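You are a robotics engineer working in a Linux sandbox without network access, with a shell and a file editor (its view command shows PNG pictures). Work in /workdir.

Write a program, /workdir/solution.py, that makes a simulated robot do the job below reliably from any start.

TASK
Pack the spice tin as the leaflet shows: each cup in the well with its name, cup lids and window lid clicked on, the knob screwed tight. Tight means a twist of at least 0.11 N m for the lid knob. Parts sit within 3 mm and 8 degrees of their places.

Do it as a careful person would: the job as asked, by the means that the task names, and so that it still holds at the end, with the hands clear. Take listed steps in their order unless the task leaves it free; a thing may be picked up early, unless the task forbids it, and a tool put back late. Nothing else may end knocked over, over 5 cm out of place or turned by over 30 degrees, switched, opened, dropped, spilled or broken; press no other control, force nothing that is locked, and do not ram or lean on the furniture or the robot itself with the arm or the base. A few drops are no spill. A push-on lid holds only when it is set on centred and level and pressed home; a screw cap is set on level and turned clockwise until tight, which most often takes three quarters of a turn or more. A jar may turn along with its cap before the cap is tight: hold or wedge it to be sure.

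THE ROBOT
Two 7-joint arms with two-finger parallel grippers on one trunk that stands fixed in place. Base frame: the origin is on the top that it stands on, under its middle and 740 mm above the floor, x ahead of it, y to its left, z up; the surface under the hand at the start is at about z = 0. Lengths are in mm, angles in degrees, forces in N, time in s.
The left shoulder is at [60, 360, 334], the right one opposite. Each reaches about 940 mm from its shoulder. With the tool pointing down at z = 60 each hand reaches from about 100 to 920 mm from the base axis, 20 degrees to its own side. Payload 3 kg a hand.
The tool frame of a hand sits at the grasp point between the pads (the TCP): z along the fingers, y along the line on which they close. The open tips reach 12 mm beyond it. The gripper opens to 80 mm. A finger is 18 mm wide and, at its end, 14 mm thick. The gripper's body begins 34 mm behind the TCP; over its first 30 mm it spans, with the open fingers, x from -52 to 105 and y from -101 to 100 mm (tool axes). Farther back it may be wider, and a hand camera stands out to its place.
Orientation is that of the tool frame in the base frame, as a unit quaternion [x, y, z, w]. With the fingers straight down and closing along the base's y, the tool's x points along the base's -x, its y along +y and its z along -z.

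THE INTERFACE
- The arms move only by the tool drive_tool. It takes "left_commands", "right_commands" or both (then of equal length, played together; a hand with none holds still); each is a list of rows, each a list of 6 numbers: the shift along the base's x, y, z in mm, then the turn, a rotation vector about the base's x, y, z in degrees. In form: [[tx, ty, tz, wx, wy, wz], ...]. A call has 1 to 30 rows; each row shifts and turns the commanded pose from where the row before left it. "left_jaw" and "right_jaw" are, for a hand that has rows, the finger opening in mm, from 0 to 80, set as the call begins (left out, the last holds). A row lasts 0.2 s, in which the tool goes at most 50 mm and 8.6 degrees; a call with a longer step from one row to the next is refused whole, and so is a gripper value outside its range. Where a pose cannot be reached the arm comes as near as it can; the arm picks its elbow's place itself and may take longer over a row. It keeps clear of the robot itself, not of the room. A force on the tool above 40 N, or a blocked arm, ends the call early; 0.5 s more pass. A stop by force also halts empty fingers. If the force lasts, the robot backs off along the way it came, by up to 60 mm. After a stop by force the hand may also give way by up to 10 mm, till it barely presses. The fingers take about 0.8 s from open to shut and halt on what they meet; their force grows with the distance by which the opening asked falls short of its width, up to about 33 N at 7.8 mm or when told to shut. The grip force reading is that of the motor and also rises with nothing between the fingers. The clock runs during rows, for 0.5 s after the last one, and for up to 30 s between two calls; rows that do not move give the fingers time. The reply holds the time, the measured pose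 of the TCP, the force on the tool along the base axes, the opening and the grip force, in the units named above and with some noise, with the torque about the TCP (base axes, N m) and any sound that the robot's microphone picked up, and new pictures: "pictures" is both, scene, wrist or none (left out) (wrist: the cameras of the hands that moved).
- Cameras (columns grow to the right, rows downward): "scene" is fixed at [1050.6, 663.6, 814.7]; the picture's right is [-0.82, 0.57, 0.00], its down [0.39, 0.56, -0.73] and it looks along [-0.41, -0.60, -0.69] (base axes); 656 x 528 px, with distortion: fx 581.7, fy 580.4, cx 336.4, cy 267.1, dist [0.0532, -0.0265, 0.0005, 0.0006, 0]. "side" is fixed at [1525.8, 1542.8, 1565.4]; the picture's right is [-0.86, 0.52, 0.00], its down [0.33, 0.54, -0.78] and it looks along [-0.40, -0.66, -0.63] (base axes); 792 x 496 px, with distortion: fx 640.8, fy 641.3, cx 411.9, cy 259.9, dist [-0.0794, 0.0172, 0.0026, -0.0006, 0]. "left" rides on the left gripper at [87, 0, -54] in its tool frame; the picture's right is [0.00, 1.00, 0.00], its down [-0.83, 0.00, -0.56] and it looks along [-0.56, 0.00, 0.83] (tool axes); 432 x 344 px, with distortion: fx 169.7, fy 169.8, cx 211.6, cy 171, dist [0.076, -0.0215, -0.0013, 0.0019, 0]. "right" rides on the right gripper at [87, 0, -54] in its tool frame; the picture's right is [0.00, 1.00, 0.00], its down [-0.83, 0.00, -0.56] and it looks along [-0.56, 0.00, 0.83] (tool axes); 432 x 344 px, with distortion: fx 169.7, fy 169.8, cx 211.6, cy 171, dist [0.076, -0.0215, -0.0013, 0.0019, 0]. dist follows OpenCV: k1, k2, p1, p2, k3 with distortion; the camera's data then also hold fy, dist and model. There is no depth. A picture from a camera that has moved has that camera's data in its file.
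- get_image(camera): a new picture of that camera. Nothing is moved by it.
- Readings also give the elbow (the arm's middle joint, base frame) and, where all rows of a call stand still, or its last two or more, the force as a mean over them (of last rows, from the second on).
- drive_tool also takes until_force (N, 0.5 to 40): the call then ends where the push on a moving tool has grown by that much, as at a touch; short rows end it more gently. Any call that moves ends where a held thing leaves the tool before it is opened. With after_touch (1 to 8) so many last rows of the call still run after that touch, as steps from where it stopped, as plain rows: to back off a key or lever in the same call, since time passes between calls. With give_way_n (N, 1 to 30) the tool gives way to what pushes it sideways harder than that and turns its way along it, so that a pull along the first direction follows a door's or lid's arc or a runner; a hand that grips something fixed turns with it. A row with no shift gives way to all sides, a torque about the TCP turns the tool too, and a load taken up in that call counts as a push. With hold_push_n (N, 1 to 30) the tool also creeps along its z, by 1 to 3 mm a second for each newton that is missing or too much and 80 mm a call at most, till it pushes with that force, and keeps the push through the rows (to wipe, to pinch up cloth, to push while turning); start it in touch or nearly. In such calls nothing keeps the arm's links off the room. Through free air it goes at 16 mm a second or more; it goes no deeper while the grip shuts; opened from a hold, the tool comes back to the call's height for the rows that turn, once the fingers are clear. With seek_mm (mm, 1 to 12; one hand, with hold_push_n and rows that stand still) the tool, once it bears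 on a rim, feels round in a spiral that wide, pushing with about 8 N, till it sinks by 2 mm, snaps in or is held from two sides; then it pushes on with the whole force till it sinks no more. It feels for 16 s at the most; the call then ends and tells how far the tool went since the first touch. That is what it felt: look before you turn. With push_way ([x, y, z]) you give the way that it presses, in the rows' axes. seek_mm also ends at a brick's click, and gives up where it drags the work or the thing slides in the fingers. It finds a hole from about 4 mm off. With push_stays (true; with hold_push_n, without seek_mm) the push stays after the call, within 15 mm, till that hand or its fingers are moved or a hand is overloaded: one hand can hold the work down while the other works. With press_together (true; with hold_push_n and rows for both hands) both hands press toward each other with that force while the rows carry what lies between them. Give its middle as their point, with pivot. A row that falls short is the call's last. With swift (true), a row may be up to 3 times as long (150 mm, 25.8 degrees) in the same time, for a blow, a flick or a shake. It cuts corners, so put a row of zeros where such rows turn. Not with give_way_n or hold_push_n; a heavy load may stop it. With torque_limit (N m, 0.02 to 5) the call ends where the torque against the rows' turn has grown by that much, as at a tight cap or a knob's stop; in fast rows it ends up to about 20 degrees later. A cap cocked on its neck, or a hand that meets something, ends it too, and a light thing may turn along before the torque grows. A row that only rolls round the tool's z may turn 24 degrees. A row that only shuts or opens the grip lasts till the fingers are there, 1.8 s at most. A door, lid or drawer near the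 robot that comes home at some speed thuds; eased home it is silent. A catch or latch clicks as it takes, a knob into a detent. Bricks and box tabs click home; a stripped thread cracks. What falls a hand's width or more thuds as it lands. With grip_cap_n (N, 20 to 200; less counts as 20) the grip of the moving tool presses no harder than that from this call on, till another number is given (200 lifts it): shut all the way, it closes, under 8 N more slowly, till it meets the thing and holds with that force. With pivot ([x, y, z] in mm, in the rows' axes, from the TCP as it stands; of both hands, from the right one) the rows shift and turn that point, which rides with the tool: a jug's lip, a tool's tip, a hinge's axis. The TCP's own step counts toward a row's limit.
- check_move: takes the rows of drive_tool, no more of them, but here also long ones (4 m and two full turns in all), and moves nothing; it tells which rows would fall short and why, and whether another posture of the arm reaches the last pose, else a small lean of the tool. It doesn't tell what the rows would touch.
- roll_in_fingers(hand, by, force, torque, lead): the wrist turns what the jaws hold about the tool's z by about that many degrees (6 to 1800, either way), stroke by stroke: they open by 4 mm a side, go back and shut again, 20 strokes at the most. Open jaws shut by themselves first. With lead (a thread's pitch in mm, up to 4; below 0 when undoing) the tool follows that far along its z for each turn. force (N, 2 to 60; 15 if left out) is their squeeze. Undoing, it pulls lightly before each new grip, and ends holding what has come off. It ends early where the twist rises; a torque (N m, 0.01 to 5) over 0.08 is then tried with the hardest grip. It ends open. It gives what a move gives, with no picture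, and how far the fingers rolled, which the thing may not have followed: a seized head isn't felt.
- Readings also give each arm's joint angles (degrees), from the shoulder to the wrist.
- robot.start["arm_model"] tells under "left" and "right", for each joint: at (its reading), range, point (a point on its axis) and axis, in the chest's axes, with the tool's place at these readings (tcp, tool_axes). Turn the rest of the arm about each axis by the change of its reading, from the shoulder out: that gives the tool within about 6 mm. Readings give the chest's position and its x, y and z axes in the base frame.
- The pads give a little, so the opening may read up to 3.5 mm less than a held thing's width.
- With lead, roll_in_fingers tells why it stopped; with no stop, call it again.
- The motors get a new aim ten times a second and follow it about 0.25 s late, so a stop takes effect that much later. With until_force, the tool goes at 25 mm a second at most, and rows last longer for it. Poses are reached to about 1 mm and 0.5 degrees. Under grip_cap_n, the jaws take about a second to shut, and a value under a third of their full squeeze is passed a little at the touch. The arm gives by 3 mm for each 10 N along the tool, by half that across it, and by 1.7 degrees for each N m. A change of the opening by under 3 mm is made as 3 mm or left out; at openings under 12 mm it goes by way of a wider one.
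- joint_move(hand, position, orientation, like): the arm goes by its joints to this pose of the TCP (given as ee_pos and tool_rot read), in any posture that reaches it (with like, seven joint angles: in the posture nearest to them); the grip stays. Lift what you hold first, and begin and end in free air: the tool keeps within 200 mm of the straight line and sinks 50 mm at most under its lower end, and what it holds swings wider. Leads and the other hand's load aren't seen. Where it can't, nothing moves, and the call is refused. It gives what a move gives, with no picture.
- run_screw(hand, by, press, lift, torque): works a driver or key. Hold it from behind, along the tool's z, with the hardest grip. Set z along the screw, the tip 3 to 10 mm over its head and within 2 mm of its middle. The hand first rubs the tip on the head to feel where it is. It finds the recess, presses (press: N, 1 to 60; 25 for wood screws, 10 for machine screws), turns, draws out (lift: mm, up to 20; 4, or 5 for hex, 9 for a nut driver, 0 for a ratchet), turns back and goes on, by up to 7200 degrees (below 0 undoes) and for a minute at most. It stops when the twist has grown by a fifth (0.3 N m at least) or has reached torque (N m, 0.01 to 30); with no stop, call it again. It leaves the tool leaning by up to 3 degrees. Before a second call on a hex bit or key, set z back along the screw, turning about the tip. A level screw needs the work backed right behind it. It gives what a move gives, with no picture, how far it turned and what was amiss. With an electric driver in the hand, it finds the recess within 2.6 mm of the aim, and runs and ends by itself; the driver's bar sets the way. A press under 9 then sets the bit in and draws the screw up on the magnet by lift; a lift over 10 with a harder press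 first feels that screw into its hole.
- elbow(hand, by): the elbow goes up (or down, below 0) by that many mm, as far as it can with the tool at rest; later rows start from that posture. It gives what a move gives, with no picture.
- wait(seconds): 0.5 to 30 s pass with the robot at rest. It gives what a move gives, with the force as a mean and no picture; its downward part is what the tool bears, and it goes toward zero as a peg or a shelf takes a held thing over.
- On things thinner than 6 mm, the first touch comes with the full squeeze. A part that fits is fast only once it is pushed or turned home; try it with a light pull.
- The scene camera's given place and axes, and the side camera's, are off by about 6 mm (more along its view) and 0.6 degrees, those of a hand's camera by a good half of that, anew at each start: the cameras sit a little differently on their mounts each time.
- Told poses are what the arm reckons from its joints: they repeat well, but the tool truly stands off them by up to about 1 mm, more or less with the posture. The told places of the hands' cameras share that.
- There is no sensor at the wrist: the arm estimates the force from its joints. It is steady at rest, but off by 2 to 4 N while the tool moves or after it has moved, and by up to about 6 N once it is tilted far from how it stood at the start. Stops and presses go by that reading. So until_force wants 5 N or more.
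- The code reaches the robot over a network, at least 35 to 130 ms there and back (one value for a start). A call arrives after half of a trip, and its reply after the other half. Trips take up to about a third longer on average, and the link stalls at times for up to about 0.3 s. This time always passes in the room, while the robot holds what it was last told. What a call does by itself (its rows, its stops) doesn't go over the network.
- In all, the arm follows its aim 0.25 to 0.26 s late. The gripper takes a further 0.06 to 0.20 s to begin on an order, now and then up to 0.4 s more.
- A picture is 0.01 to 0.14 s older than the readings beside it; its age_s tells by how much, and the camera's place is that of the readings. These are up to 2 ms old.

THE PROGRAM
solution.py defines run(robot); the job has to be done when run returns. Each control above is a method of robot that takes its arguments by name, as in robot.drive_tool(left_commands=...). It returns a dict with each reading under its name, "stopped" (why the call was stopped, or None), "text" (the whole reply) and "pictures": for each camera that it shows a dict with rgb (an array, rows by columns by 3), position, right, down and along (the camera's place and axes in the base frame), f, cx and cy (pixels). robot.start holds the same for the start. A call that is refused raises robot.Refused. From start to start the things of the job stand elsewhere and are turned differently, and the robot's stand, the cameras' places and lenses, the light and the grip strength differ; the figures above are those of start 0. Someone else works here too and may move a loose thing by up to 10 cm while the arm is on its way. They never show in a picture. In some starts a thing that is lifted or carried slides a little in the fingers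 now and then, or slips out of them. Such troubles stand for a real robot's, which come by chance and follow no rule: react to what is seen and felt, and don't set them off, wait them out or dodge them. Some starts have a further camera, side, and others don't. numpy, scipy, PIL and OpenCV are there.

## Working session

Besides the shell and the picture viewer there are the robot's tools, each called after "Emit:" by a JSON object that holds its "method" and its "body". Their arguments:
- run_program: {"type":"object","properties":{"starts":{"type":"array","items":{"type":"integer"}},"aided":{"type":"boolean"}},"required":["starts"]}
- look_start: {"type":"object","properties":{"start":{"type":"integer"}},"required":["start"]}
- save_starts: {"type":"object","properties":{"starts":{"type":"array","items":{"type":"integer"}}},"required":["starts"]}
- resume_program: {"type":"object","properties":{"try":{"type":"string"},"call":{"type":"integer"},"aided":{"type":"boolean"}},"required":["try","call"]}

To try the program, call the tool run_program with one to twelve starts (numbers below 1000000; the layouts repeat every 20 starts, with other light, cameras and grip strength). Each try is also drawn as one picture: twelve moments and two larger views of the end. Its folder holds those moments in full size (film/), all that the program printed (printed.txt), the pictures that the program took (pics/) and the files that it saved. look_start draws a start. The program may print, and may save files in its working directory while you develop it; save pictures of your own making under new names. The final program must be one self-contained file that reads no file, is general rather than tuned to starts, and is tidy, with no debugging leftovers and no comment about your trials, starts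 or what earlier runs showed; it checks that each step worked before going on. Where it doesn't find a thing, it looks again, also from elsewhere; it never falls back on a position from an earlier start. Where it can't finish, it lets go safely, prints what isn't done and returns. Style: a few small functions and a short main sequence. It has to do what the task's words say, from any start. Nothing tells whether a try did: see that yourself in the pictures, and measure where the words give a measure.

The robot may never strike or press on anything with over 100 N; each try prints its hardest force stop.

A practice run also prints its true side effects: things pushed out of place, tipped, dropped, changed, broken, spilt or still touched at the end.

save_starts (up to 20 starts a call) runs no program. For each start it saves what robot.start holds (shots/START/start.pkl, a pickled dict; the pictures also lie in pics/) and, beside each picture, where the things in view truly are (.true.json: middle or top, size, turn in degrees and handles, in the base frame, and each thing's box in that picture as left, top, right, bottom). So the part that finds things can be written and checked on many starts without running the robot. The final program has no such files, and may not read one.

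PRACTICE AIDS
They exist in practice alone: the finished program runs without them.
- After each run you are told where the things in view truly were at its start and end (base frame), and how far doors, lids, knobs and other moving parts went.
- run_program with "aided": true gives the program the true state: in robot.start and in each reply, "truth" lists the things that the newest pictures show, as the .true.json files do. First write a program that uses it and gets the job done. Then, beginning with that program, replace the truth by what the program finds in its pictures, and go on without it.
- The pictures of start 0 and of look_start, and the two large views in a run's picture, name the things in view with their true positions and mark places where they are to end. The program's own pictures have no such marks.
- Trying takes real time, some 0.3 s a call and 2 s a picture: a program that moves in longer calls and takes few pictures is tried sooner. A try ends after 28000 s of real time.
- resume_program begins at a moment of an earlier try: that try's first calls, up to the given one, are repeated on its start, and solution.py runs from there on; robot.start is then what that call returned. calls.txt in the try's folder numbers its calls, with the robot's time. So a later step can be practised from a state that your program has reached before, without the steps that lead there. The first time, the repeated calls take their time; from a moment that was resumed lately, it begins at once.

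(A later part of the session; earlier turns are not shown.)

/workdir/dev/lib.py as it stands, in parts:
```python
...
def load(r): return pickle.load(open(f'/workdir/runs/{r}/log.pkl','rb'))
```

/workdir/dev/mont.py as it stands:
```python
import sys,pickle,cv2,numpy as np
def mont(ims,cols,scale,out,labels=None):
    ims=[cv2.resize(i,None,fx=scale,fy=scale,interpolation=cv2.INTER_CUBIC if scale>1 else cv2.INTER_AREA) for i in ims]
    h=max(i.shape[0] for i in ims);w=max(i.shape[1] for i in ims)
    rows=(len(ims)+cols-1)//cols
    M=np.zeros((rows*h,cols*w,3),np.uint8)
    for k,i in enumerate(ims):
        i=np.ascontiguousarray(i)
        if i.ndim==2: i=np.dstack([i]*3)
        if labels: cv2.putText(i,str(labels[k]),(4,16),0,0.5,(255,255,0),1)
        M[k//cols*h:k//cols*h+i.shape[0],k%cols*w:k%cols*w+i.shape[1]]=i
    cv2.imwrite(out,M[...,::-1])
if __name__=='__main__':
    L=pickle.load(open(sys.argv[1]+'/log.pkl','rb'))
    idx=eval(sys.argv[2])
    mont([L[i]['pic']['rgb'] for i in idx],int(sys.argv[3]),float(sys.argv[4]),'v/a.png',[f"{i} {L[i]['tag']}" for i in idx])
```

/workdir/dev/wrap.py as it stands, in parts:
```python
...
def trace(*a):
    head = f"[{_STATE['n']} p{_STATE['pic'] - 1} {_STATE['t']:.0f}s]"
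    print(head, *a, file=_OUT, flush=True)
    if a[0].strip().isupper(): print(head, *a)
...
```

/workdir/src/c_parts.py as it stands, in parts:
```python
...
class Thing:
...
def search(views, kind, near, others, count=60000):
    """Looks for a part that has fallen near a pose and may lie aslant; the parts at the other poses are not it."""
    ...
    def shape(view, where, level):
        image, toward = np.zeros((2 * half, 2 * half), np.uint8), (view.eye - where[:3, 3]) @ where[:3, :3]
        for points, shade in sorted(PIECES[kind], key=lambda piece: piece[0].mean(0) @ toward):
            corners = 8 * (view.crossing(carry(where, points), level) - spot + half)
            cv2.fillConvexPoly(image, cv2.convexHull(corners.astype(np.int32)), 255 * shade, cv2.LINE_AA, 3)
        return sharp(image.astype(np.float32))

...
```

```bash
cd /workdir && grep -n "elbow\|STOP" runs/04[4-7]*/trace.txt | cut -c1-220; cat runs/047_start56/printed.txt | cut -c1-200; ls shots | head -30
```

```text
runs/045_start54/trace.txt:86:[308 p85 618s] STOP stopped in row 7 (right hand): the arm was blocked (forearm on something outside); the commanded pose is now the measured one 1
runs/045_start54/trace.txt:132:[439 p110 840s] STOP stopped in row 24 (right hand): the arm was blocked (upper arm on something outside); the commanded pose is now the measured one 2
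runs/045_start54/trace.txt:211:[661 p152 1233s] STOP stopped in row 8 (left hand): the arm was blocked (forearm on something outside); the commanded pose is now the measured one 3
runs/045_start55/trace.txt:71:[237 p63 423s] STOP stopped in row 12 (right hand): the arm was blocked (forearm on something outside); the commanded pose is now the measured one 1
runs/046_start54/trace.txt:2:[14 p5 25s]    elbow 0.34 0.17 [ 0.2 -0.1 -0.4] 
runs/046_start54/trace.txt:4:[35 p14 65s]    elbow 0.31 0.05 [0.1 0.2 0.2] 
runs/046_start54/trace.txt:71:[264 p62 484s]    elbow 0.34 0.27 [ 0.   0.  -0.1] 
runs/046_start54/trace.txt:79:[285 p71 546s]    elbow 0.43 0.09 [-0.2  0.8  0.1] 
runs/046_start54/trace.txt:83:[300 p72 582s]    elbow -0.31 -0.22 [-0.1  0.  -0.1] 
runs/046_start54/trace.txt:94:[335 p78 639s]    elbow -0.34 -0.2 [ 0.5 -0.3  0.4] 
runs/046_start54/trace.txt:129:[438 p103 846s]    elbow -0.32 -0.26 [ 0.1 -0.1 -0.3] 
runs/046_start54/trace.txt:170:[527 p114 978s]    elbow 0.31 0.21 [ 0.  -0.3  0.1] 
runs/046_start54/trace.txt:201:[600 p120 1116s]    elbow -0.7 -0.25 [ 0.1  0.4 -0.4] 
runs/046_start54/trace.txt:208:[622 p122 1166s]    elbow -0.53 -0.28 [0.5 0.7 0. ] 
runs/046_start54/trace.txt:215:[639 p126 1191s]    elbow 0.43 0.28 [ 0.2 -0.2  0.2] 
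runs/046_start54/trace.txt:216:[644 p126 1200s]    elbow 0.35 0.13 [0.7 0.8 0.5] 
runs/046_start54/trace.txt:221:[654 p128 1216s]    elbow 0.36 0.2 [ 0.5 -0.3  0.1] 
runs/046_start54/trace.txt:223:[659 p128 1225s]    elbow 0.99 0.99 [0.  0.1 0.1] 
runs/046_start54/trace.txt:224:[664 p128 1234s]    elbow 0.97 0.75 [0.5 0.1 0.1] 
runs/046_start54/trace.txt:229:[677 p130 1252s]    elbow 0.82 0.8 [ 0.1 -0.1 -0.1] 
runs/046_start54/trace.txt:231:[682 p130 1259s]    elbow 0.99 0.99 [-0.2  0.1  0.6] 
runs/046_start54/trace.txt:232:[687 p130 1269s]    elbow 0.96 0.72 [-0.4  0.8 -0.4] 
runs/046_start54/trace.txt:237:[700 p132 1287s]    elbow 0.84 0.8 [ 0.1 -0.2  0. ] 
runs/046_start54/trace.txt:239:[705 p132 1293s]    elbow 0.99 0.99 [ 0.  -0.1  0.1] 
runs/046_start54/trace.txt:240:[711 p132 1304s]    elbow 0.97 0.72 [ 0.3 -0.6  0.1] 
runs/046_start55/trace.txt:1:[13 p4 20s]    elbow 0.37 0.17 [ 0.4  0.2 -0.4] 
runs/046_start55/trace.txt:7:[58 p21 108s]    elbow 0.34 0.19 [ 0.2 -0.4  0.4] 
runs/046_start55/trace.txt:19:[89 p33 185s]    elbow 0.36 0.28 [0.3 0.6 0.6] 
runs/046_start55/trace.txt:57:[211 p53 382s]    elbow 0.47 0.17 [0.1 0.2 0. ] 
runs/046_start55/trace.txt:155:[444 p90 732s]    elbow 0.36 0.31 [ 0.   0.1 -0.2] 
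runs/046_start55/trace.txt:156:[447 p90 740s]    elbow 0.55 0.24 [ 0.6  0.4 -0.6] 
runs/046_start55/trace.txt:176:[497 p94 836s]    elbow 0.46 0.23 [ 0.1 -0.4  0. ] 
runs/046_start55/trace.txt:179:[504 p94 852s]    elbow 0.48 0.24 [ 0.1 -0.3 -0.1] 
runs/046_start55/trace.txt:223:[629 p119 1152s]    elbow 0.36 0.15 [ 0.  -0.1 -0.4] 
runs/047_start56/trace.txt:1:[13 p4 20s]    elbow 0.35 0.16 [ 0.3  0.2 -0.4] 
runs/047_start56/trace.txt:28:[119 p32 195s]    elbow 0.37 0.2 [0.1 0.2 0.2] 
runs/047_start56/trace.txt:38:[141 p37 227s]    elbow 0.34 0.26 [-0.4  0.6  0.5] 
runs/047_start56/trace.txt:39:[144 p37 232s]    elbow 0.33 0.26 [ 0.3  0.2 -0.2] 
runs/047_start56/trace.txt:46:[170 p41 272s]    elbow 0.38 0.2 [-0.1 -0.1  0.8] 
runs/047_start56/trace.txt:185:[481 p80 713s]    elbow 0.37 0.19 [ 0.1  0.2 -0.2] 
runs/047_start56/trace.txt:205:[552 p94 852s]    elbow -0.36 -0.16 [-0.1  0.4 -0.4] 
runs/047_start56/trace.txt:219:[594 p103 928s]    elbow -0.34 -0.22 [ 0.   0.3 -0.1] 
runs/047_start56/trace.txt:249:[669 p117 1047s] STOP stopped in row 6 (right hand): the arm was blocked (forearm on something outside); the commanded pose is now the measured one 1
runs/047_start57/trace.txt:1:[13 p4 21s]    elbow 0.35 0.16 [ 0.  -0.3  0.3] 
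runs/047_start57/trace.txt:33:[130 p34 214s]    elbow 0.38 0.2 [-0.2  0.4 -0.1] 
runs/047_start57/trace.txt:43:[155 p39 249s]    elbow 0.33 0.26 [0.2 0.1 0.1] 
runs/047_start57/trace.txt:104:[326 p66 508s]    elbow -0.3 -0.25 [ 0.9  0.  -0.1] 
runs/047_start57/trace.txt:208:[551 p92 850s]    elbow 0.37 0.23 [ 0.2 -0.1  0.1] 
runs/047_start57/trace.txt:211:[561 p94 875s]    elbow -0.33 -0.27 [ 0.1 -0.1  0.2] 
runs/047_start57/trace.txt:220:[588 p102 939s]    elbow 0.31 0.18 [0.  0.1 0.2] 
runs/047_start57/trace.txt:225:[599 p104 960s]    elbow 0.31 0.07 [0.3 0.7 0.3] 
runs/047_start57/trace.txt:235:[626 p108 1006s]    elbow -0.34 -0.26 [ 0.2 -0.5  0. ] 
runs/047_start57/trace.txt:236:[631 p108 1023s]    elbow 0.83 0.39 [ 0.7 -0.3  0.1] 
[173 p41 279s] INJECT salt [ 718.5 -183.1   69.7] 45
[176 p42 284s] FELL [('salt cup', [708.0, -226.0, 18.0], 0, [0.0, 36.0])] tin [520.1 -89.7]
[521 p86 783s] INJECT scoop [ 650.6 -251.1   30.3] 45
[524 p87 787s] FELL [('spice scoop', [641.0, -254.0, 9.0], 90, [-3.0, 20.0])] tin [520.8 -90.3]
[526 p88 792s] FELL [('spice scoop', [641.0, -254.0, 9.0], 90, [-3.0, 20.0])] tin [520.8 -90.3]
[534 p92 809s] FELL [('spice scoop', [641.0, -254.0, 9.0], 90, [-3.0, 20.0])] tin [520.8 -90.3]
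[534 p92 809s] TIPPED [ 641.9 -251.6    0. ] 4 (array([ 641.9, -254.6,    8.8]), array([ 1. ,  0.3, -0. ])) 0.77
[549 p93 846s] FELL [('spice scoop', [661.0, -287.0, 7.0], 0, [0.0, 13.0])] tin [520.8 -90.3]
[558 p97 863s] FELL [('spice scoop', [661.0, -287.0, 7.0], 0, [0.0, 13.0])] tin [520.8 -90.3]
[558 p97 863s] TIPPED [ 660.5 -286.7    0. ] 4 (array([ 660.5, -287.7,    6.5]), array([0., 0., 1.])) 0.78
[597 p103 937s] INJECT scoop [600.1 352.4  60.2] 70
[600 p104 942s] FELL [('spice scoop', [514.0, 432.0, 7.0], 0, [0.0, 13.0])] tin [520.6 -90.9]
[608 p108 958s] FELL [('spice scoop', [514.0, 432.0, 7.0], 0, [0.0, 13.0])] tin [520.6 -90.9]
[608 p108 958s] TIPPED [514.3 430.4   0. ] 3 (array([513.3, 431.4,   6.5]), array([0., 0., 1.])) 0.69
[669 p117 1047s] STOP stopped in row 6 (right hand): the arm was blocked (forearm on something outside); the commanded pose is now the measured one 1
Trying another way, as the right arm was stopped on its way.
[693 p120 1200s] END 19 1
0
1
10
11
12
13
14
15
16
17
18
19
2
3
4
5
6
7
8
9
```

View /workdir/runs/047_start56/film.png

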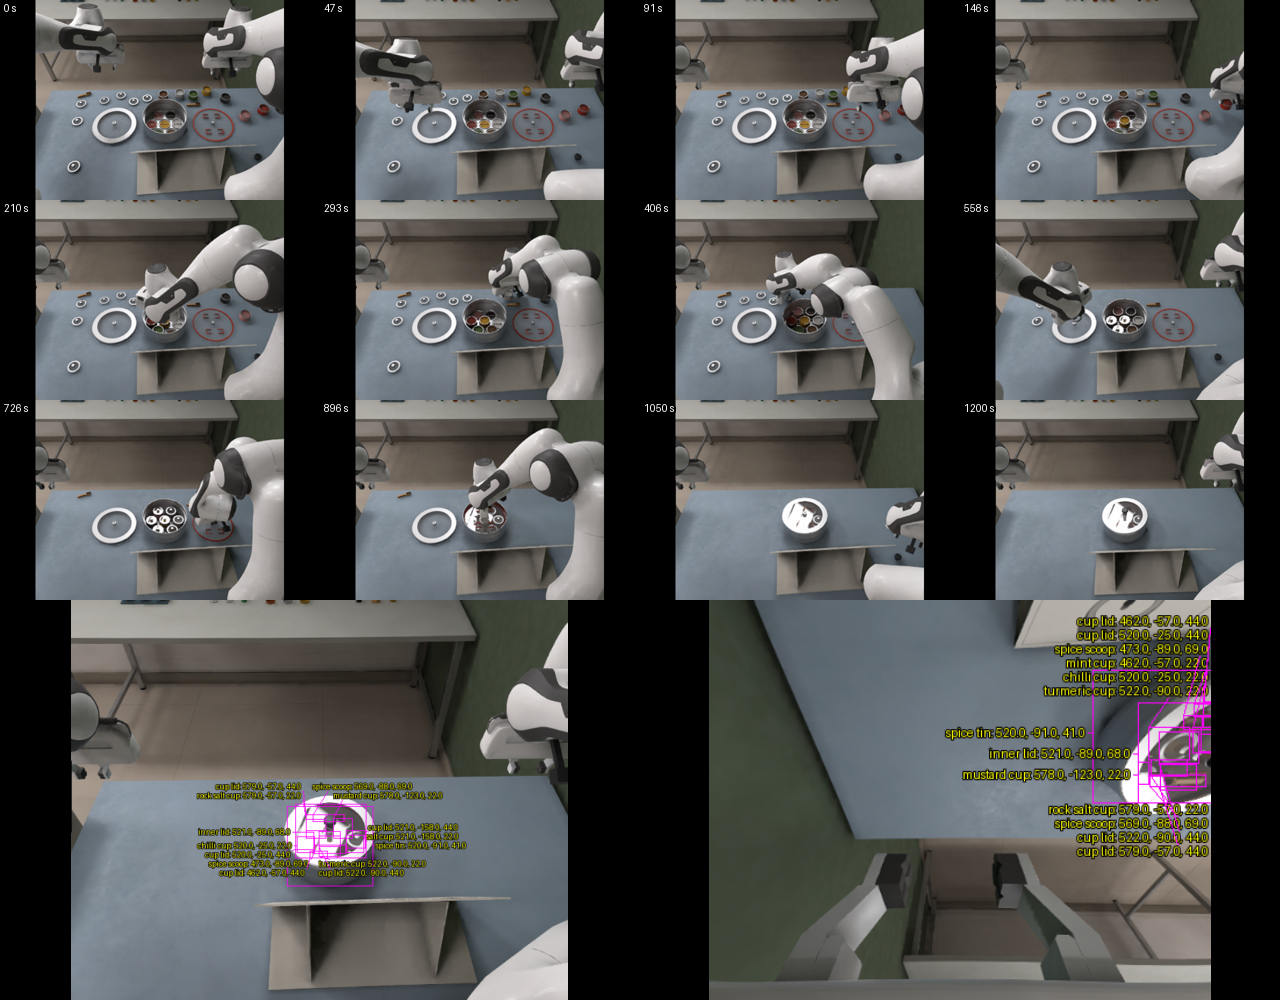

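```bash
cd /workdir && ls shots/16 shots/16/pics; python3 -c "
import json,glob
for f in glob.glob('shots/16/pics/*side*.true.json')+glob.glob('shots/16/pics/*scene*.true.json'):
    d=json.load(open(f)); 
    t=d if isinstance(d,list) else d.get('things',d)
    print(f)
    for x in t: print(x['name'], x.get('centre') or x.get('top'), x.get('size'))
"; ls dev; grep -l "STOP" runs/*/trace.txt
```

```text
shots/16:
pics
start.pkl

shots/16/pics:
000_left.json
000_left.png
000_left.true.json
000_right.json
000_right.png
000_right.true.json
000_scene.json
000_scene.png
000_scene.true.json
000_side.json
000_side.png
000_side.true.json
shots/16/pics/000_side.true.json
spice tin [520.0, -90.0, 41.0] [214.0, 214.0, 82.0]
turmeric cup [741.0, -335.0, 18.0] [52.0, 52.0, 36.0]
chilli cup [596.0, -609.0, 18.0] [52.0, 52.0, 36.0]
mint cup [705.0, -254.0, 18.0] [52.0, 52.0, 36.0]
cumin cup [707.0, -87.0, 18.0] [52.0, 52.0, 36.0]
salt cup [720.0, -179.0, 18.0] [52.0, 52.0, 36.0]
mustard cup [681.0, -428.0, 18.0] [52.0, 52.0, 36.0]
rock salt cup [558.0, -503.0, 18.0] [52.0, 52.0, 36.0]
inner lid [520.0, -335.0, 10.0] [206.0, 206.0, 19.0]
spice scoop [649.0, -251.0, 7.0] [76.0, 18.0, 13.0]
spice scoop [733.0, 361.0, 7.0] [76.0, 18.0, 13.0]
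cup lid [702.0, 5.0, 10.0] [52.0, 52.0, 20.0]
cup lid [678.0, 79.0, 10.0] [52.0, 52.0, 20.0]
cup lid [726.0, 153.0, 10.0] [52.0, 52.0, 20.0]
cup lid [689.0, 242.0, 10.0] [52.0, 52.0, 20.0]
cup lid [666.0, 363.0, 10.0] [52.0, 52.0, 20.0]
shots/16/pics/000_scene.true.json
spice tin [520.0, -90.0, 41.0] [214.0, 214.0, 82.0]
turmeric cup [741.0, -335.0, 18.0] [52.0, 52.0, 36.0]
chilli cup [596.0, -609.0, 18.0] [52.0, 52.0, 36.0]
mint cup [705.0, -254.0, 18.0] [52.0, 52.0, 36.0]
cumin cup [707.0, -87.0, 18.0] [52.0, 52.0, 36.0]
salt cup [720.0, -179.0, 18.0] [52.0, 52.0, 36.0]
mustard cup [681.0, -428.0, 18.0] [52.0, 52.0, 36.0]
rock salt cup [558.0, -503.0, 18.0] [52.0, 52.0, 36.0]
inner lid [520.0, -335.0, 10.0] [206.0, 206.0, 19.0]
spice scoop [649.0, -251.0, 7.0] [76.0, 18.0, 13.0]
spice scoop [733.0, 361.0, 7.0] [76.0, 18.0, 13.0]
cup lid [702.0, 5.0, 10.0] [52.0, 52.0, 20.0]
cup lid [678.0, 79.0, 10.0] [52.0, 52.0, 20.0]
cup lid [726.0, 153.0, 10.0] [52.0, 52.0, 20.0]
cup lid [689.0, 242.0, 10.0] [52.0, 52.0, 20.0]
cup lid [666.0, 363.0, 10.0] [52.0, 52.0, 20.0]
ba0.py
ba1.py
base.py
cam.py
crop.py
e1.py
ed.py
geo.py
hold.py
inject.py
k.py
knobtest.py
leantest.py
lib.py
m1.png
m2.png
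mkresume.py
mktest.sh
mont.py
probe.py
restest.py
src_ctx5_b
src_ctx6_end
state44.py
state46.py
t.py
t2.py
t3.py
t4.py
t5.py
t6.py
t7.py
tipdata.py
tiptest.py
wrap.py
runs/018_start31/trace.txt
runs/018_start32/trace.txt
runs/022_start37/trace.txt
runs/025_start40/trace.txt
runs/025_start43/trace.txt
runs/033_start44/trace.txt
runs/038_start44/trace.txt
runs/042_start46/trace.txt
runs/045_start54/trace.txt
runs/045_start55/trace.txt
runs/047_start56/trace.txt
```

```bash
cd /workdir && grep -h "STOP" runs/0{18,22,25,33,38,42}*/trace.txt | cut -c1-200; python3 - <<'E'
import re,glob,numpy as np
seen={}
for f in sorted(glob.glob('runs/*/trace.txt')):
    st=int(f.split('start')[1].split('/')[0])
    for l in open(f):
        m=re.search(r'  take (.*?) \[(.*?)\]',l)
        if m:
            p=np.array(m.group(2).split(),float)
            d=min(np.hypot(p[0]-60,p[1]-s) for s in (360,-360))
            if d<370: print(f.split('/')[1],'layout',st%20,m.group(1),p,round(d))
E
cat > solution.py <<'E'
import numpy as np
def run(robot):
    np.set_printoptions(suppress=True, precision=1, linewidth=200)
    def show(r): print(np.array(r['right_ee_pos']), np.array(r['right_joint angles']), np.array(r['right_elbow']), r.get('stopped'))
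    show(robot.start)
    am = robot.start.get('arm_model')
    if am: print([j['range'] for j in am['right']['joints']] if 'joints' in am['right'] else am['right'])
    for i in range(8):
        r = robot.drive_tool(right_commands=[[0,0,-12.4,0,0,0]], pictures='scene' if i in (3,5) else 'none'); show(r)
        if r.get('stopped') or r['right_elbow'][2] < 450: break
    robot.get_image(camera='scene'); robot.get_image(camera='side')
E
```

```text
[566 p108 934s] STOP the twist at the wrist rose to the torque asked for None
[177 p46 262s] STOP stopped in row 6 (right hand): the held thing left the tool; the commanded pose is now the measured one None
[625 p123 937s] STOP stopped in row 7 (right hand): the held thing left the tool; the commanded pose is now the measured one None
[673 p109 1161s] STOP stopped in row 3 (right hand): the force on the tool passed its limit at 51 N (the readings are from after the stop); the commanded pose is now the me 1, the hardest at 51 N
[674 p109 1162s] STOP stopped in row 3 (right hand): the force on the tool passed its limit at 48 N (the readings are from after the stop); the commanded pose is now the me 2, the hardest at 51 N
[662 p117 983s] STOP stopped in row 1 (right hand): the force on the tool passed its limit at 40 N (the readings are from after the stop); the commanded pose is now the me 1, the hardest at 40 N
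[771 p144 1160s] STOP stopped in row 1 (right hand): the force on the tool passed its limit at 40 N (the readings are from after the stop); the commanded pose is now the me 2, the hardest at 40 N
[836 p165 1270s] STOP stopped in row 1 (right hand): the force on the tool passed its limit at 40 N (the readings are from after the stop); the commanded pose is now the me 3, the hardest at 40 N
[736 p132 1128s] STOP stopped in row 8 (right hand): the force on the tool passed its limit at 40 N (the readings are from after the stop); the commanded pose is now the me 1, the hardest at 40 N
[51 p-1 1067s] STOP stopped in row 11 (right hand): the force on the tool passed its limit at 40 N (the readings are from after the stop); the commanded pose is now the m 1, the hardest at 40 N
[139 p37 1224s] STOP stopped in row 8 (right hand): the arm was blocked; the commanded pose is now the measured one 1
[58 p19 214s] STOP stopped in row 23 (left hand): the force on the tool passed its limit at 40 N (the readings are from after the stop); the commanded pose is now the me 1, the hardest at 40 N
018_start32 layout 12 rock salt [ 286.2 -433.4   43. ] 238
019_start32 layout 12 rock salt [ 285.5 -434.2   43. ] 237
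019_start33 layout 13 cup lid [416.1 360.   23. ] 356
022_start34 layout 14 rock salt [ 408.  -399.4   40.5] 350
022_start34 layout 14 knob [ 379.  -296.7   22. ] 325
022_start35 layout 15 cup lid [394.4 433.3  23. ] 342
022_start35 layout 15 knob [ 350.4 -455.7   22. ] 306
022_start37 layout 17 cup lid [387.4 412.6  23. ] 332
022_start37 layout 17 knob [ 357.1 -396.9   22. ] 299
022_start38 layout 18 cup lid [388.5 332.4  23. ] 330
025_start41 layout 1 knob [ 351.5 -432.5   22. ] 300
025_start42 layout 2 rock salt [ 298.3 -458.8   43. ] 258
025_start42 layout 2 cup lid [398.2 356.1  23. ] 338
025_start43 layout 3 knob [ 296.2 -404.    24.5] 240
025_start44 layout 4 cup lid [343.2 248.2  23. ] 304
025_start44 layout 4 cup lid [386.3 455.1  23. ] 340
025_start44 layout 4 knob [ 369.8 -401.3   22. ] 313
025_start45 layout 5 rock salt [ 365.2 -452.7   40.5] 319
030_start44 layout 4 knob [ 370.  -401.2   22. ] 313
031_start44 layout 4 knob [ 369.9 -401.3   22. ] 313
032_start44 layout 4 knob [ 369.6 -401.3   22. ] 312
035_start44 layout 4 knob [ 370.1 -401.1   22. ] 313
036_start44 layout 4 knob [ 370.1 -401.1   22. ] 313
037_start44 layout 4 knob [ 369.8 -401.3   22. ] 313
038_start44 layout 4 knob [ 369.8 -401.3   22. ] 313
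039_start44 layout 4 knob [ 369.6 -401.3   22. ] 312
040_start47 layout 7 chilli [ 396.1 -500.7   43. ] 364
040_start47 layout 7 cup lid [426.7 322.5  23. ] 369
040_start49 layout 9 chilli [ 368.  -537.8   43. ] 356
040_start50 layout 10 cup lid [362.  255.5  25.5] 320
040_start50 layout 10 cup lid [303.7 389.2  25.5] 245
040_start52 layout 12 rock salt [ 286.1 -432.7   43. ] 238
040_start53 layout 13 cup lid [416.6 360.6  23. ] 357
045_start54 layout 14 rock salt [ 407.9 -399.7   43. ] 350
046_start54 layout 14 rock salt [ 408.4 -399.7   43. ] 351
047_start56 layout 16 cup lid [301.8 309.4  25.5] 247
047_start56 layout 16 knob [ 328.9 -497.7   22. ] 302
047_start57 layout 17 cup lid [387.7 411.7  25.5] 332
047_start57 layout 17 knob [ 356.7 -397.    24.5] 299
```

Emit:
{"method": "resume_program", "body": {"try": "047_start56", "call": 668, "aided": true}}

```text
start 56: the program ran to its end; ended at 1050 s after 7 calls; force stops 0; side effects: none; picture: runs/048_start56/film.png
truly, at the start (base frame, mm): spice tin middle [520.0, -90.0, 41.0], turned 90.0 degrees; turmeric cup middle [741.0, -335.0, 18.0], turned -51.0 degrees; chilli cup middle [596.0, -609.0, 18.0], turned -16.0 degrees; mint cup middle [705.0, -254.0, 18.0], turned 88.0 degrees; cumin cup middle [707.0, -87.0, 18.0], turned 45.0 degrees; salt cup middle [720.0, -179.0, 18.0], turned 105.0 degrees; mustard cup middle [681.0, -428.0, 18.0], turned -49.0 degrees; rock salt cup middle [558.0, -503.0, 18.0], turned 68.0 degrees; inner lid middle [520.0, -335.0, 10.0], turned 90.0 degrees; spice scoop middle [649.0, -250.0, 7.0], turned 93.0 degrees; spice scoop middle [733.0, 362.0, 7.0], turned 114.0 degrees; cup lid middle [702.0, 5.0, 10.0], turned 91.0 degrees; cup lid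 middle [678.0, 79.0, 10.0], turned 17.0 degrees; cup lid middle [726.0, 154.0, 10.0], turned 89.0 degrees; cup lid middle [689.0, 242.0, 10.0], turned 147.0 degrees; cup lid middle [666.0, 363.0, 10.0], turned 90.0 degrees
truly, at the end (base frame, mm): spice tin middle [521.0, -90.0, 41.0], turned 90.0 degrees; turmeric cup middle [522.0, -90.0, 22.0], turned -70.0 degrees; chilli cup middle [520.0, -24.0, 22.0], turned 75.0 degrees; mint cup middle [463.0, -57.0, 22.0], turned -152.0 degrees; cumin cup middle [463.0, -124.0, 22.0], turned 106.0 degrees; salt cup middle [521.0, -158.0, 22.0], turned -173.0 degrees; mustard cup middle [579.0, -123.0, 22.0], turned -98.0 degrees; rock salt cup middle [579.0, -57.0, 22.0], turned 89.0 degrees; inner lid middle [522.0, -89.0, 68.0], turned 90.0 degrees; spice scoop middle [569.0, -87.0, 69.0], turned 91.0 degrees; spice scoop middle [473.0, -89.0, 69.0], turned 91.0 degrees; cup lid middle [522.0, -90.0, 44.0], turned -8.0 degrees; cup lid middle [520.0, -24.0, 44.0], turned -33.0 degrees; cup lid middle [521.0, -158.0, 44.0], turned 38.0 degrees; cup lid middle [463.0, -57.0, 44.0], turned -32.0 degrees; cup lid middle [579.0, -57.0, 44.0], turned 141.0 degrees
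[ 329.7 -498.1  155.5] [-14.4 -23.1 -16.6 173.1 -13.   29.7  -8.6] [   4.9 -370.2  656.1] None
{'at': [1.16, 2.97, -0.21, 123.47, 0.01, 53.57, 0.93], 'range': [[-164.0, 164.0], [-99.0, 99.0], [-164.0, 164.0], [6.0, 174.0], [-164.0, 164.0], [-33.0, 179.0], [-209.0, 119.0]], 'point': [[60.0, -360.0, 0.0], [60.0, -360.0, 0.0], [76.4, -359.7, 315.6], [158.7, -358.3, 311.3], [516.6, -352.4, 149.6], [516.6, -352.4, 149.6], [604.6, -351.0, 42.6]], 'axis': [[0.0, 0.0, 1.0], [-0.0202, 0.9998, 0.0], [0.0518, 0.001, 0.9987], [-0.0165, 0.9999, -0.0002], [0.8044, 0.0132, -0.5939], [-0.0163, 0.9999, 0.0], [-0.0001, 0.0, -1.0]], 'slides': [False, False, False, False, False, False, False], 'tcp': [604.6, -351.0, -57.4], 'tool_axes': [[-1.0, -0.0002, 0.0001], [-0.0002, 1.0, 0.0], [-0.0001, 0.0, -1.0]]}
[ 328.5 -498.1  142.8] [-14.2 -20.1 -17.1 173.4 -13.   26.4  -8.9] [  21.2 -375.   657.9] None
[ 328.9 -498.2  130.7] [-13.8 -16.8 -17.5 173.5 -12.7  23.   -9.1] [  38.9 -380.   659. ] None
[ 328.9 -498.4  118.2] [-13.2 -13.4 -17.9 173.4 -12.1  19.7  -9.5] [  56.9 -384.9  660. ] None
[ 330.1 -498.1  105.8] [-12.1  -9.6 -18.5 173.2 -10.8  16.2 -10.2] [  77.8 -391.1  659. ] None
[ 330.6 -498.7   96.4] [-11.1  -6.8 -19.  172.9  -9.3  13.7 -11.3] [  93.9 -393.9  657. ] stopped in row 1 (right hand): the arm was blocked (forearm on something outside); the commanded pose is now the measured one
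```

```bash
cd /workdir && ls runs/048_start56/pics runs/048_start56/film; python3 - <<'E'
import cv2,glob,numpy as np
fs=sorted(glob.glob('runs/048_start56/pics/*scene.png'))[-1:]+sorted(glob.glob('runs/048_start56/pics/*side.png'))[-1:]
print(fs)
ims=[cv2.imread(f) for f in fs]
h=750
ims=[cv2.resize(i,None,fx=h/i.shape[0],fy=h/i.shape[0],interpolation=cv2.INTER_CUBIC) for i in ims]
cv2.imwrite('dev/m1.png',np.hstack(ims))
E
cat $(ls runs/048_start56/pics/*scene.json | tail -1); cat $(ls runs/048_start56/pics/*side.json | tail -1)
```

```text
runs/048_start56/film:
00_0s.png
01_47s.png
02_91s.png
03_130s.png
04_187s.png
05_262s.png
06_406s.png
07_558s.png
08_726s.png
09_851s.png
10_997s.png
11_1050s.png

runs/048_start56/pics:
728_scene.json
728_scene.png
730_scene.json
730_scene.png
731_side.json
731_side.png
['runs/048_start56/pics/730_scene.png', 'runs/048_start56/pics/731_side.png']
{"position": [-140.3, -71.9, 909.9], "right": [-0.0065, -1.0, 0.0], "down": [-0.7462, 0.0049, -0.6657], "along": [0.6657, -0.0043, -0.7462], "f": 576.4, "cx": 336.4, "cy": 267.1, "fy": 575.2, "dist": [0.0532, -0.0265, 0.0005, 0.0006, 0], "model": "radial", "age_s": 0.034}{"position": [909.0, 158.3, 1150.2], "right": [-0.5054, 0.8629, 0.0], "down": [0.8176, 0.4789, -0.3195], "along": [-0.2757, -0.1615, -0.9476], "f": 582.8, "cx": 411.9, "cy": 259.9, "fy": 583.3, "dist": [-0.0794, 0.0172, 0.0026, -0.0006, 0], "model": "radial", "age_s": 0.045}
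```

View /workdir/dev/m1.png

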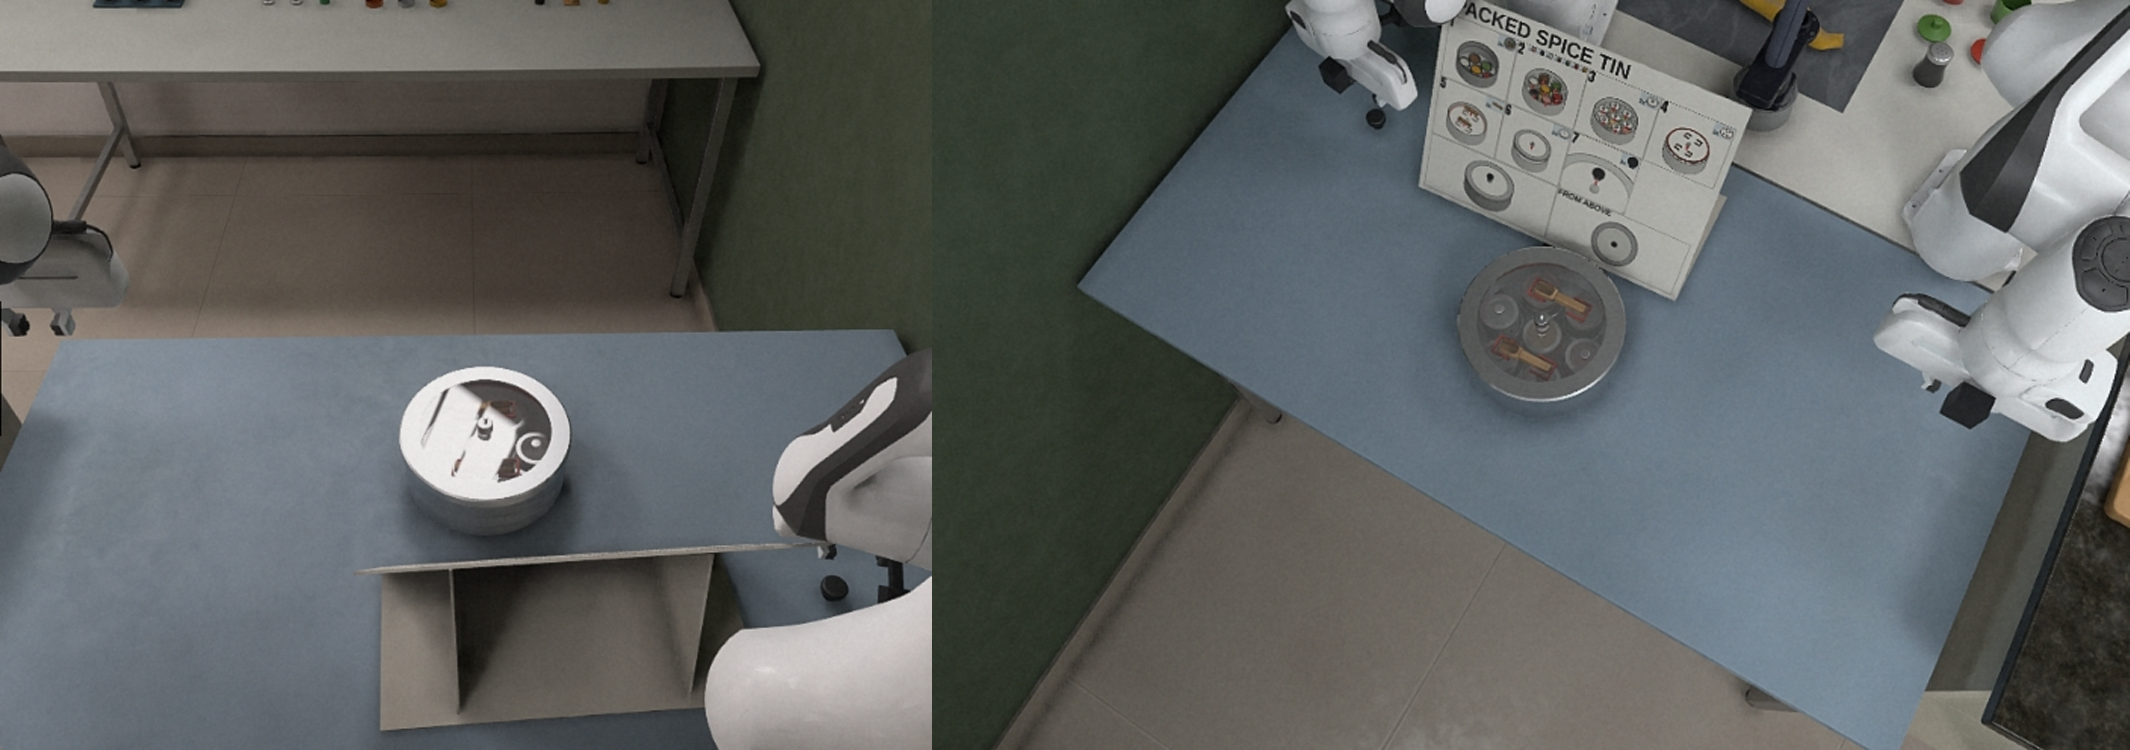

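```bash
cd /workdir && cat dev/cam.py | head -40; cat dev/lib.py; cat dev/ed.py; python3 - <<'E'
import cv2,numpy as np
a=cv2.imread('runs/048_start56/pics/730_scene.png')[340:528,230:656]
b=cv2.imread('runs/048_start56/pics/731_side.png')[0:220,290:560]
a=cv2.resize(a,None,fx=4,fy=4,interpolation=cv2.INTER_CUBIC); b=cv2.resize(b,None,fx=4,fy=4,interpolation=cv2.INTER_CUBIC)
cv2.imwrite('dev/m1.png',a); cv2.imwrite('dev/m2.png',b)
E
ls -la runs/*/log.pkl
```

```text
import numpy as np, cv2
from scipy.spatial.transform import Rotation as Rot
class Cam:
    def __init__(s,pic,corr=np.zeros(6)):
        s.pic=pic; s.rgb=pic['rgb']
        R=np.array([pic['right'],pic['down'],pic['along']],float).T
        u,_,vt=np.linalg.svd(R); R=u@vt
        s.p=np.array(pic['position'],float)+R@corr[:3]
        s.R=R@Rot.from_rotvec(corr[3:],degrees=True).as_matrix()
        s.K=np.array([[pic['f'],0,pic['cx']],[0,pic.get('fy',pic['f']),pic['cy']],[0,0,1.]])
        s.d=np.array(pic.get('dist',np.zeros(5)),float)
    def proj(s,P):
        Q=(np.asarray(P,float)-s.p)@s.R
        z=np.maximum(Q[...,2],1e-3); x=Q[...,0]/z; y=Q[...,1]/z
        r2=np.minimum(x*x+y*y,3.2); k1,k2,p1,p2,k3=s.d
        g=1+r2*(k1+r2*(k2+r2*k3))
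        return np.stack([(x*g+2*p1*x*y+p2*(r2+2*x*x))*s.K[0,0]+s.K[0,2],(y*g+p1*(r2+2*y*y)+2*p2*x*y)*s.K[1,1]+s.K[1,2]],-1)
    def ray(s,uv):
        uv=np.asarray(uv,float)
        n=cv2.undistortPointsIter(uv.reshape(-1,1,2),s.K,s.d,None,None,(3,30,1e-8)).reshape(uv.shape)
        v=np.concatenate([n,np.ones(n.shape[:-1]+(1,))],-1)@s.R.T
        return v/np.linalg.norm(v,axis=-1,keepdims=True)
    def at(s,uv,z):
        v=s.ray(uv); return s.p+v*((z-s.p[2])/v[...,2])[...,None]
    def sample(s,P,img=None):
        uv=s.proj(P).astype(np.float32)
        return cv2.remap(s.rgb if img is None else img,uv[...,0],uv[...,1],cv2.INTER_CUBIC)
    def top(s,c,z,half,res):
        a=np.arange(-half,half+1e-6,res)
        X,Y=np.meshgrid(c[0]+a,c[1]+a,indexing='ij')
        return s.sample(np.dstack([X,Y,np.full_like(X,z)]))
def tri(cams,uvs):
    A=np.zeros((3,3));b=np.zeros(3)
    for c,uv in zip(cams,uvs):
        v=c.ray(np.array(uv,float)); M=np.eye(3)-np.outer(v,v); A+=M;b+=M@c.p
    return np.linalg.solve(A,b)
import pickle,sys,glob,time,types
sys.path.insert(0,'/workdir/dev')
import numpy as np, cv2
from mont import mont
np.set_printoptions(suppress=True,linewidth=170,precision=2)
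S=types.ModuleType('S'); sys.modules['S']=S
exec(compile(''.join(open(f).read() for f in sorted(glob.glob('/workdir/src/*.py'))),'main','exec'),S.__dict__)
def toolpose(st,h):
    T=np.eye(4); T[:3,:3]=S.Rotation.from_quat(st[h+'_tool_rot']).as_matrix(); T[:3,3]=st[h+'_ee_pos']; return T
def view(l,mount=np.zeros(6)):
    return S.View(l['pic'],toolpose(l['state'],l['cam']),l['state'][l['cam']+'_opening'],mount)
def draw(v,items,scale=3,crop=None,mask=False):
    im=v.rgb.copy()
    if mask: im[v.free==0]*=0.6
    im=cv2.resize(np.clip(im*1.2,0,255).astype(np.uint8),None,fx=scale,fy=scale,interpolation=cv2.INTER_CUBIC)
    U=[]
    for o,T in items:
        o,P,N=S.in_sight(v,o,T)
        for u in (v.project(P)+0.5)*scale-0.5: cv2.circle(im,(int(round(u[0])),int(round(u[1]))),0 if scale<3 else 1,(0,255,0),-1); U.append(u)
    if crop:
        c=((np.max(U,0)+np.min(U,0))/2).astype(int); im=cv2.getRectSubPix(im,(crop,crop),tuple(map(float,c)))
    return im
S.trace=lambda *a:None
def load(r): return pickle.load(open(f'/workdir/runs/{r}/log.pkl','rb'))
A,B,C,D,E,F=['/workdir/src/'+n for n in 'a_vision.py b_tin.py c_parts.py d_arm.py e_bench.py f_steps.py'.split()]
def sub(path, old, new, count=1):
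    s=open(path).read()
    assert s.count(old)>=1, (path, old)
    if count==1: assert s.count(old)==1, (path, old, s.count(old))
    open(path,'w').write(s.replace(old,new))
def between(path, start, end, new):
    s=open(path).read(); a=s.index(start); b=s.index(end,a+1) if end else len(s)
    open(path,'w').write(s[:a]+new+s[b:])
-rw-r--r-- 1 agent agent  9325334 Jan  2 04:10 runs/002_start0/log.pkl
-rw-r--r-- 1 agent agent  9158414 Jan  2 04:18 runs/003_start0/log.pkl
-rw-r--r-- 1 agent agent  8878465 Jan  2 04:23 runs/004_start0/log.pkl
-rw-r--r-- 1 agent agent  9406842 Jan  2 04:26 runs/005_start0/log.pkl
-rw-r--r-- 1 agent agent  6270375 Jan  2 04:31 runs/006_start0/log.pkl
-rw-r--r-- 1 agent agent 11646783 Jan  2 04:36 runs/007_start0/log.pkl
-rw-r--r-- 1 agent agent  6787449 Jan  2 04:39 runs/008_start0/log.pkl
-rw-r--r-- 1 agent agent  2714745 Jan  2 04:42 runs/009_start0/log.pkl
-rw-r--r-- 1 agent agent  1809507 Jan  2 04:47 runs/010_start0/log.pkl
-rw-r--r-- 1 agent agent   905148 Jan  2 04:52 runs/011_start0/log.pkl
-rw-r--r-- 1 agent agent  5429685 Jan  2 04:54 runs/012_start0/log.pkl
-rw-r--r-- 1 agent agent  8596177 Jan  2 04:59 runs/013_start20/log.pkl
-rw-r--r-- 1 agent agent  8596076 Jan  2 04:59 runs/013_start21/log.pkl
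-rw-r--r-- 1 agent agent  8596082 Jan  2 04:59 runs/013_start22/log.pkl
-rw-r--r-- 1 agent agent  8596024 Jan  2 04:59 runs/013_start23/log.pkl
-rw-r--r-- 1 agent agent  8596116 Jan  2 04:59 runs/013_start24/log.pkl
-rw-r--r-- 1 agent agent  8596101 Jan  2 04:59 runs/013_start25/log.pkl
-rw-r--r-- 1 agent agent  8596105 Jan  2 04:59 runs/013_start26/log.pkl
-rw-r--r-- 1 agent agent  8596172 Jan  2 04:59 runs/013_start27/log.pkl
-rw-r--r-- 1 agent agent  8596162 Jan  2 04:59 runs/013_start28/log.pkl
-rw-r--r-- 1 agent agent  8596150 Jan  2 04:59 runs/013_start29/log.pkl
-rw-r--r-- 1 agent agent 16742249 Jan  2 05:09 runs/014_start22/log.pkl
-rw-r--r-- 1 agent agent 28772701 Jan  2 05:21 runs/015_start30/log.pkl
-rw-r--r-- 1 agent agent 20231597 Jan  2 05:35 runs/016_start32/log.pkl
-rw-r--r-- 1 agent agent 33268375 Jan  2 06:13 runs/018_start33/log.pkl
-rw-r--r-- 1 agent agent 40475014 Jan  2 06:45 runs/019_start32/log.pkl
-rw-r--r-- 1 agent agent 12133996 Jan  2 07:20 runs/020_start31/log.pkl
-rw-r--r-- 1 agent agent 32822815 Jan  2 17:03 runs/022_start36/log.pkl
-rw-r--r-- 1 agent agent 26522859 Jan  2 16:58 runs/022_start39/log.pkl
-rw-r--r-- 1 agent agent 36421376 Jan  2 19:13 runs/025_start45/log.pkl
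-rw-r--r-- 1 agent agent 17896737 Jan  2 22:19 runs/031_start44/log.pkl
-rw-r--r-- 1 agent agent 21028389 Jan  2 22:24 runs/032_start44/log.pkl
-rw-r--r-- 1 agent agent        5 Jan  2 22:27 runs/033_start44/log.pkl
-rw-r--r-- 1 agent agent   898966 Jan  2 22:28 runs/034_start44/log.pkl
-rw-r--r-- 1 agent agent 22815366 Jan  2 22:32 runs/035_start44/log.pkl
-rw-r--r-- 1 agent agent  7160432 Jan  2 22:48 runs/036_start44/log.pkl
-rw-r--r-- 1 agent agent 22370273 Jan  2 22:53 runs/037_start44/log.pkl
-rw-r--r-- 1 agent agent 17002467 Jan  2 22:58 runs/038_start44/log.pkl
-rw-r--r-- 1 agent agent 29080238 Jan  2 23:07 runs/039_start44/log.pkl
-rw-r--r-- 1 agent agent 24276419 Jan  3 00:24 runs/040_start46/log.pkl
-rw-r--r-- 1 agent agent 26072660 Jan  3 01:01 runs/041_start46/log.pkl
-rw-r--r-- 1 agent agent 26524625 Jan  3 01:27 runs/042_start46/log.pkl
-rw-r--r-- 1 agent agent  8542859 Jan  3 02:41 runs/043_start46/log.pkl
-rw-r--r-- 1 agent agent 23374561 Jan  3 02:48 runs/044_start54/log.pkl
-rw-r--r-- 1 agent agent 28770345 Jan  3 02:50 runs/044_start55/log.pkl
```

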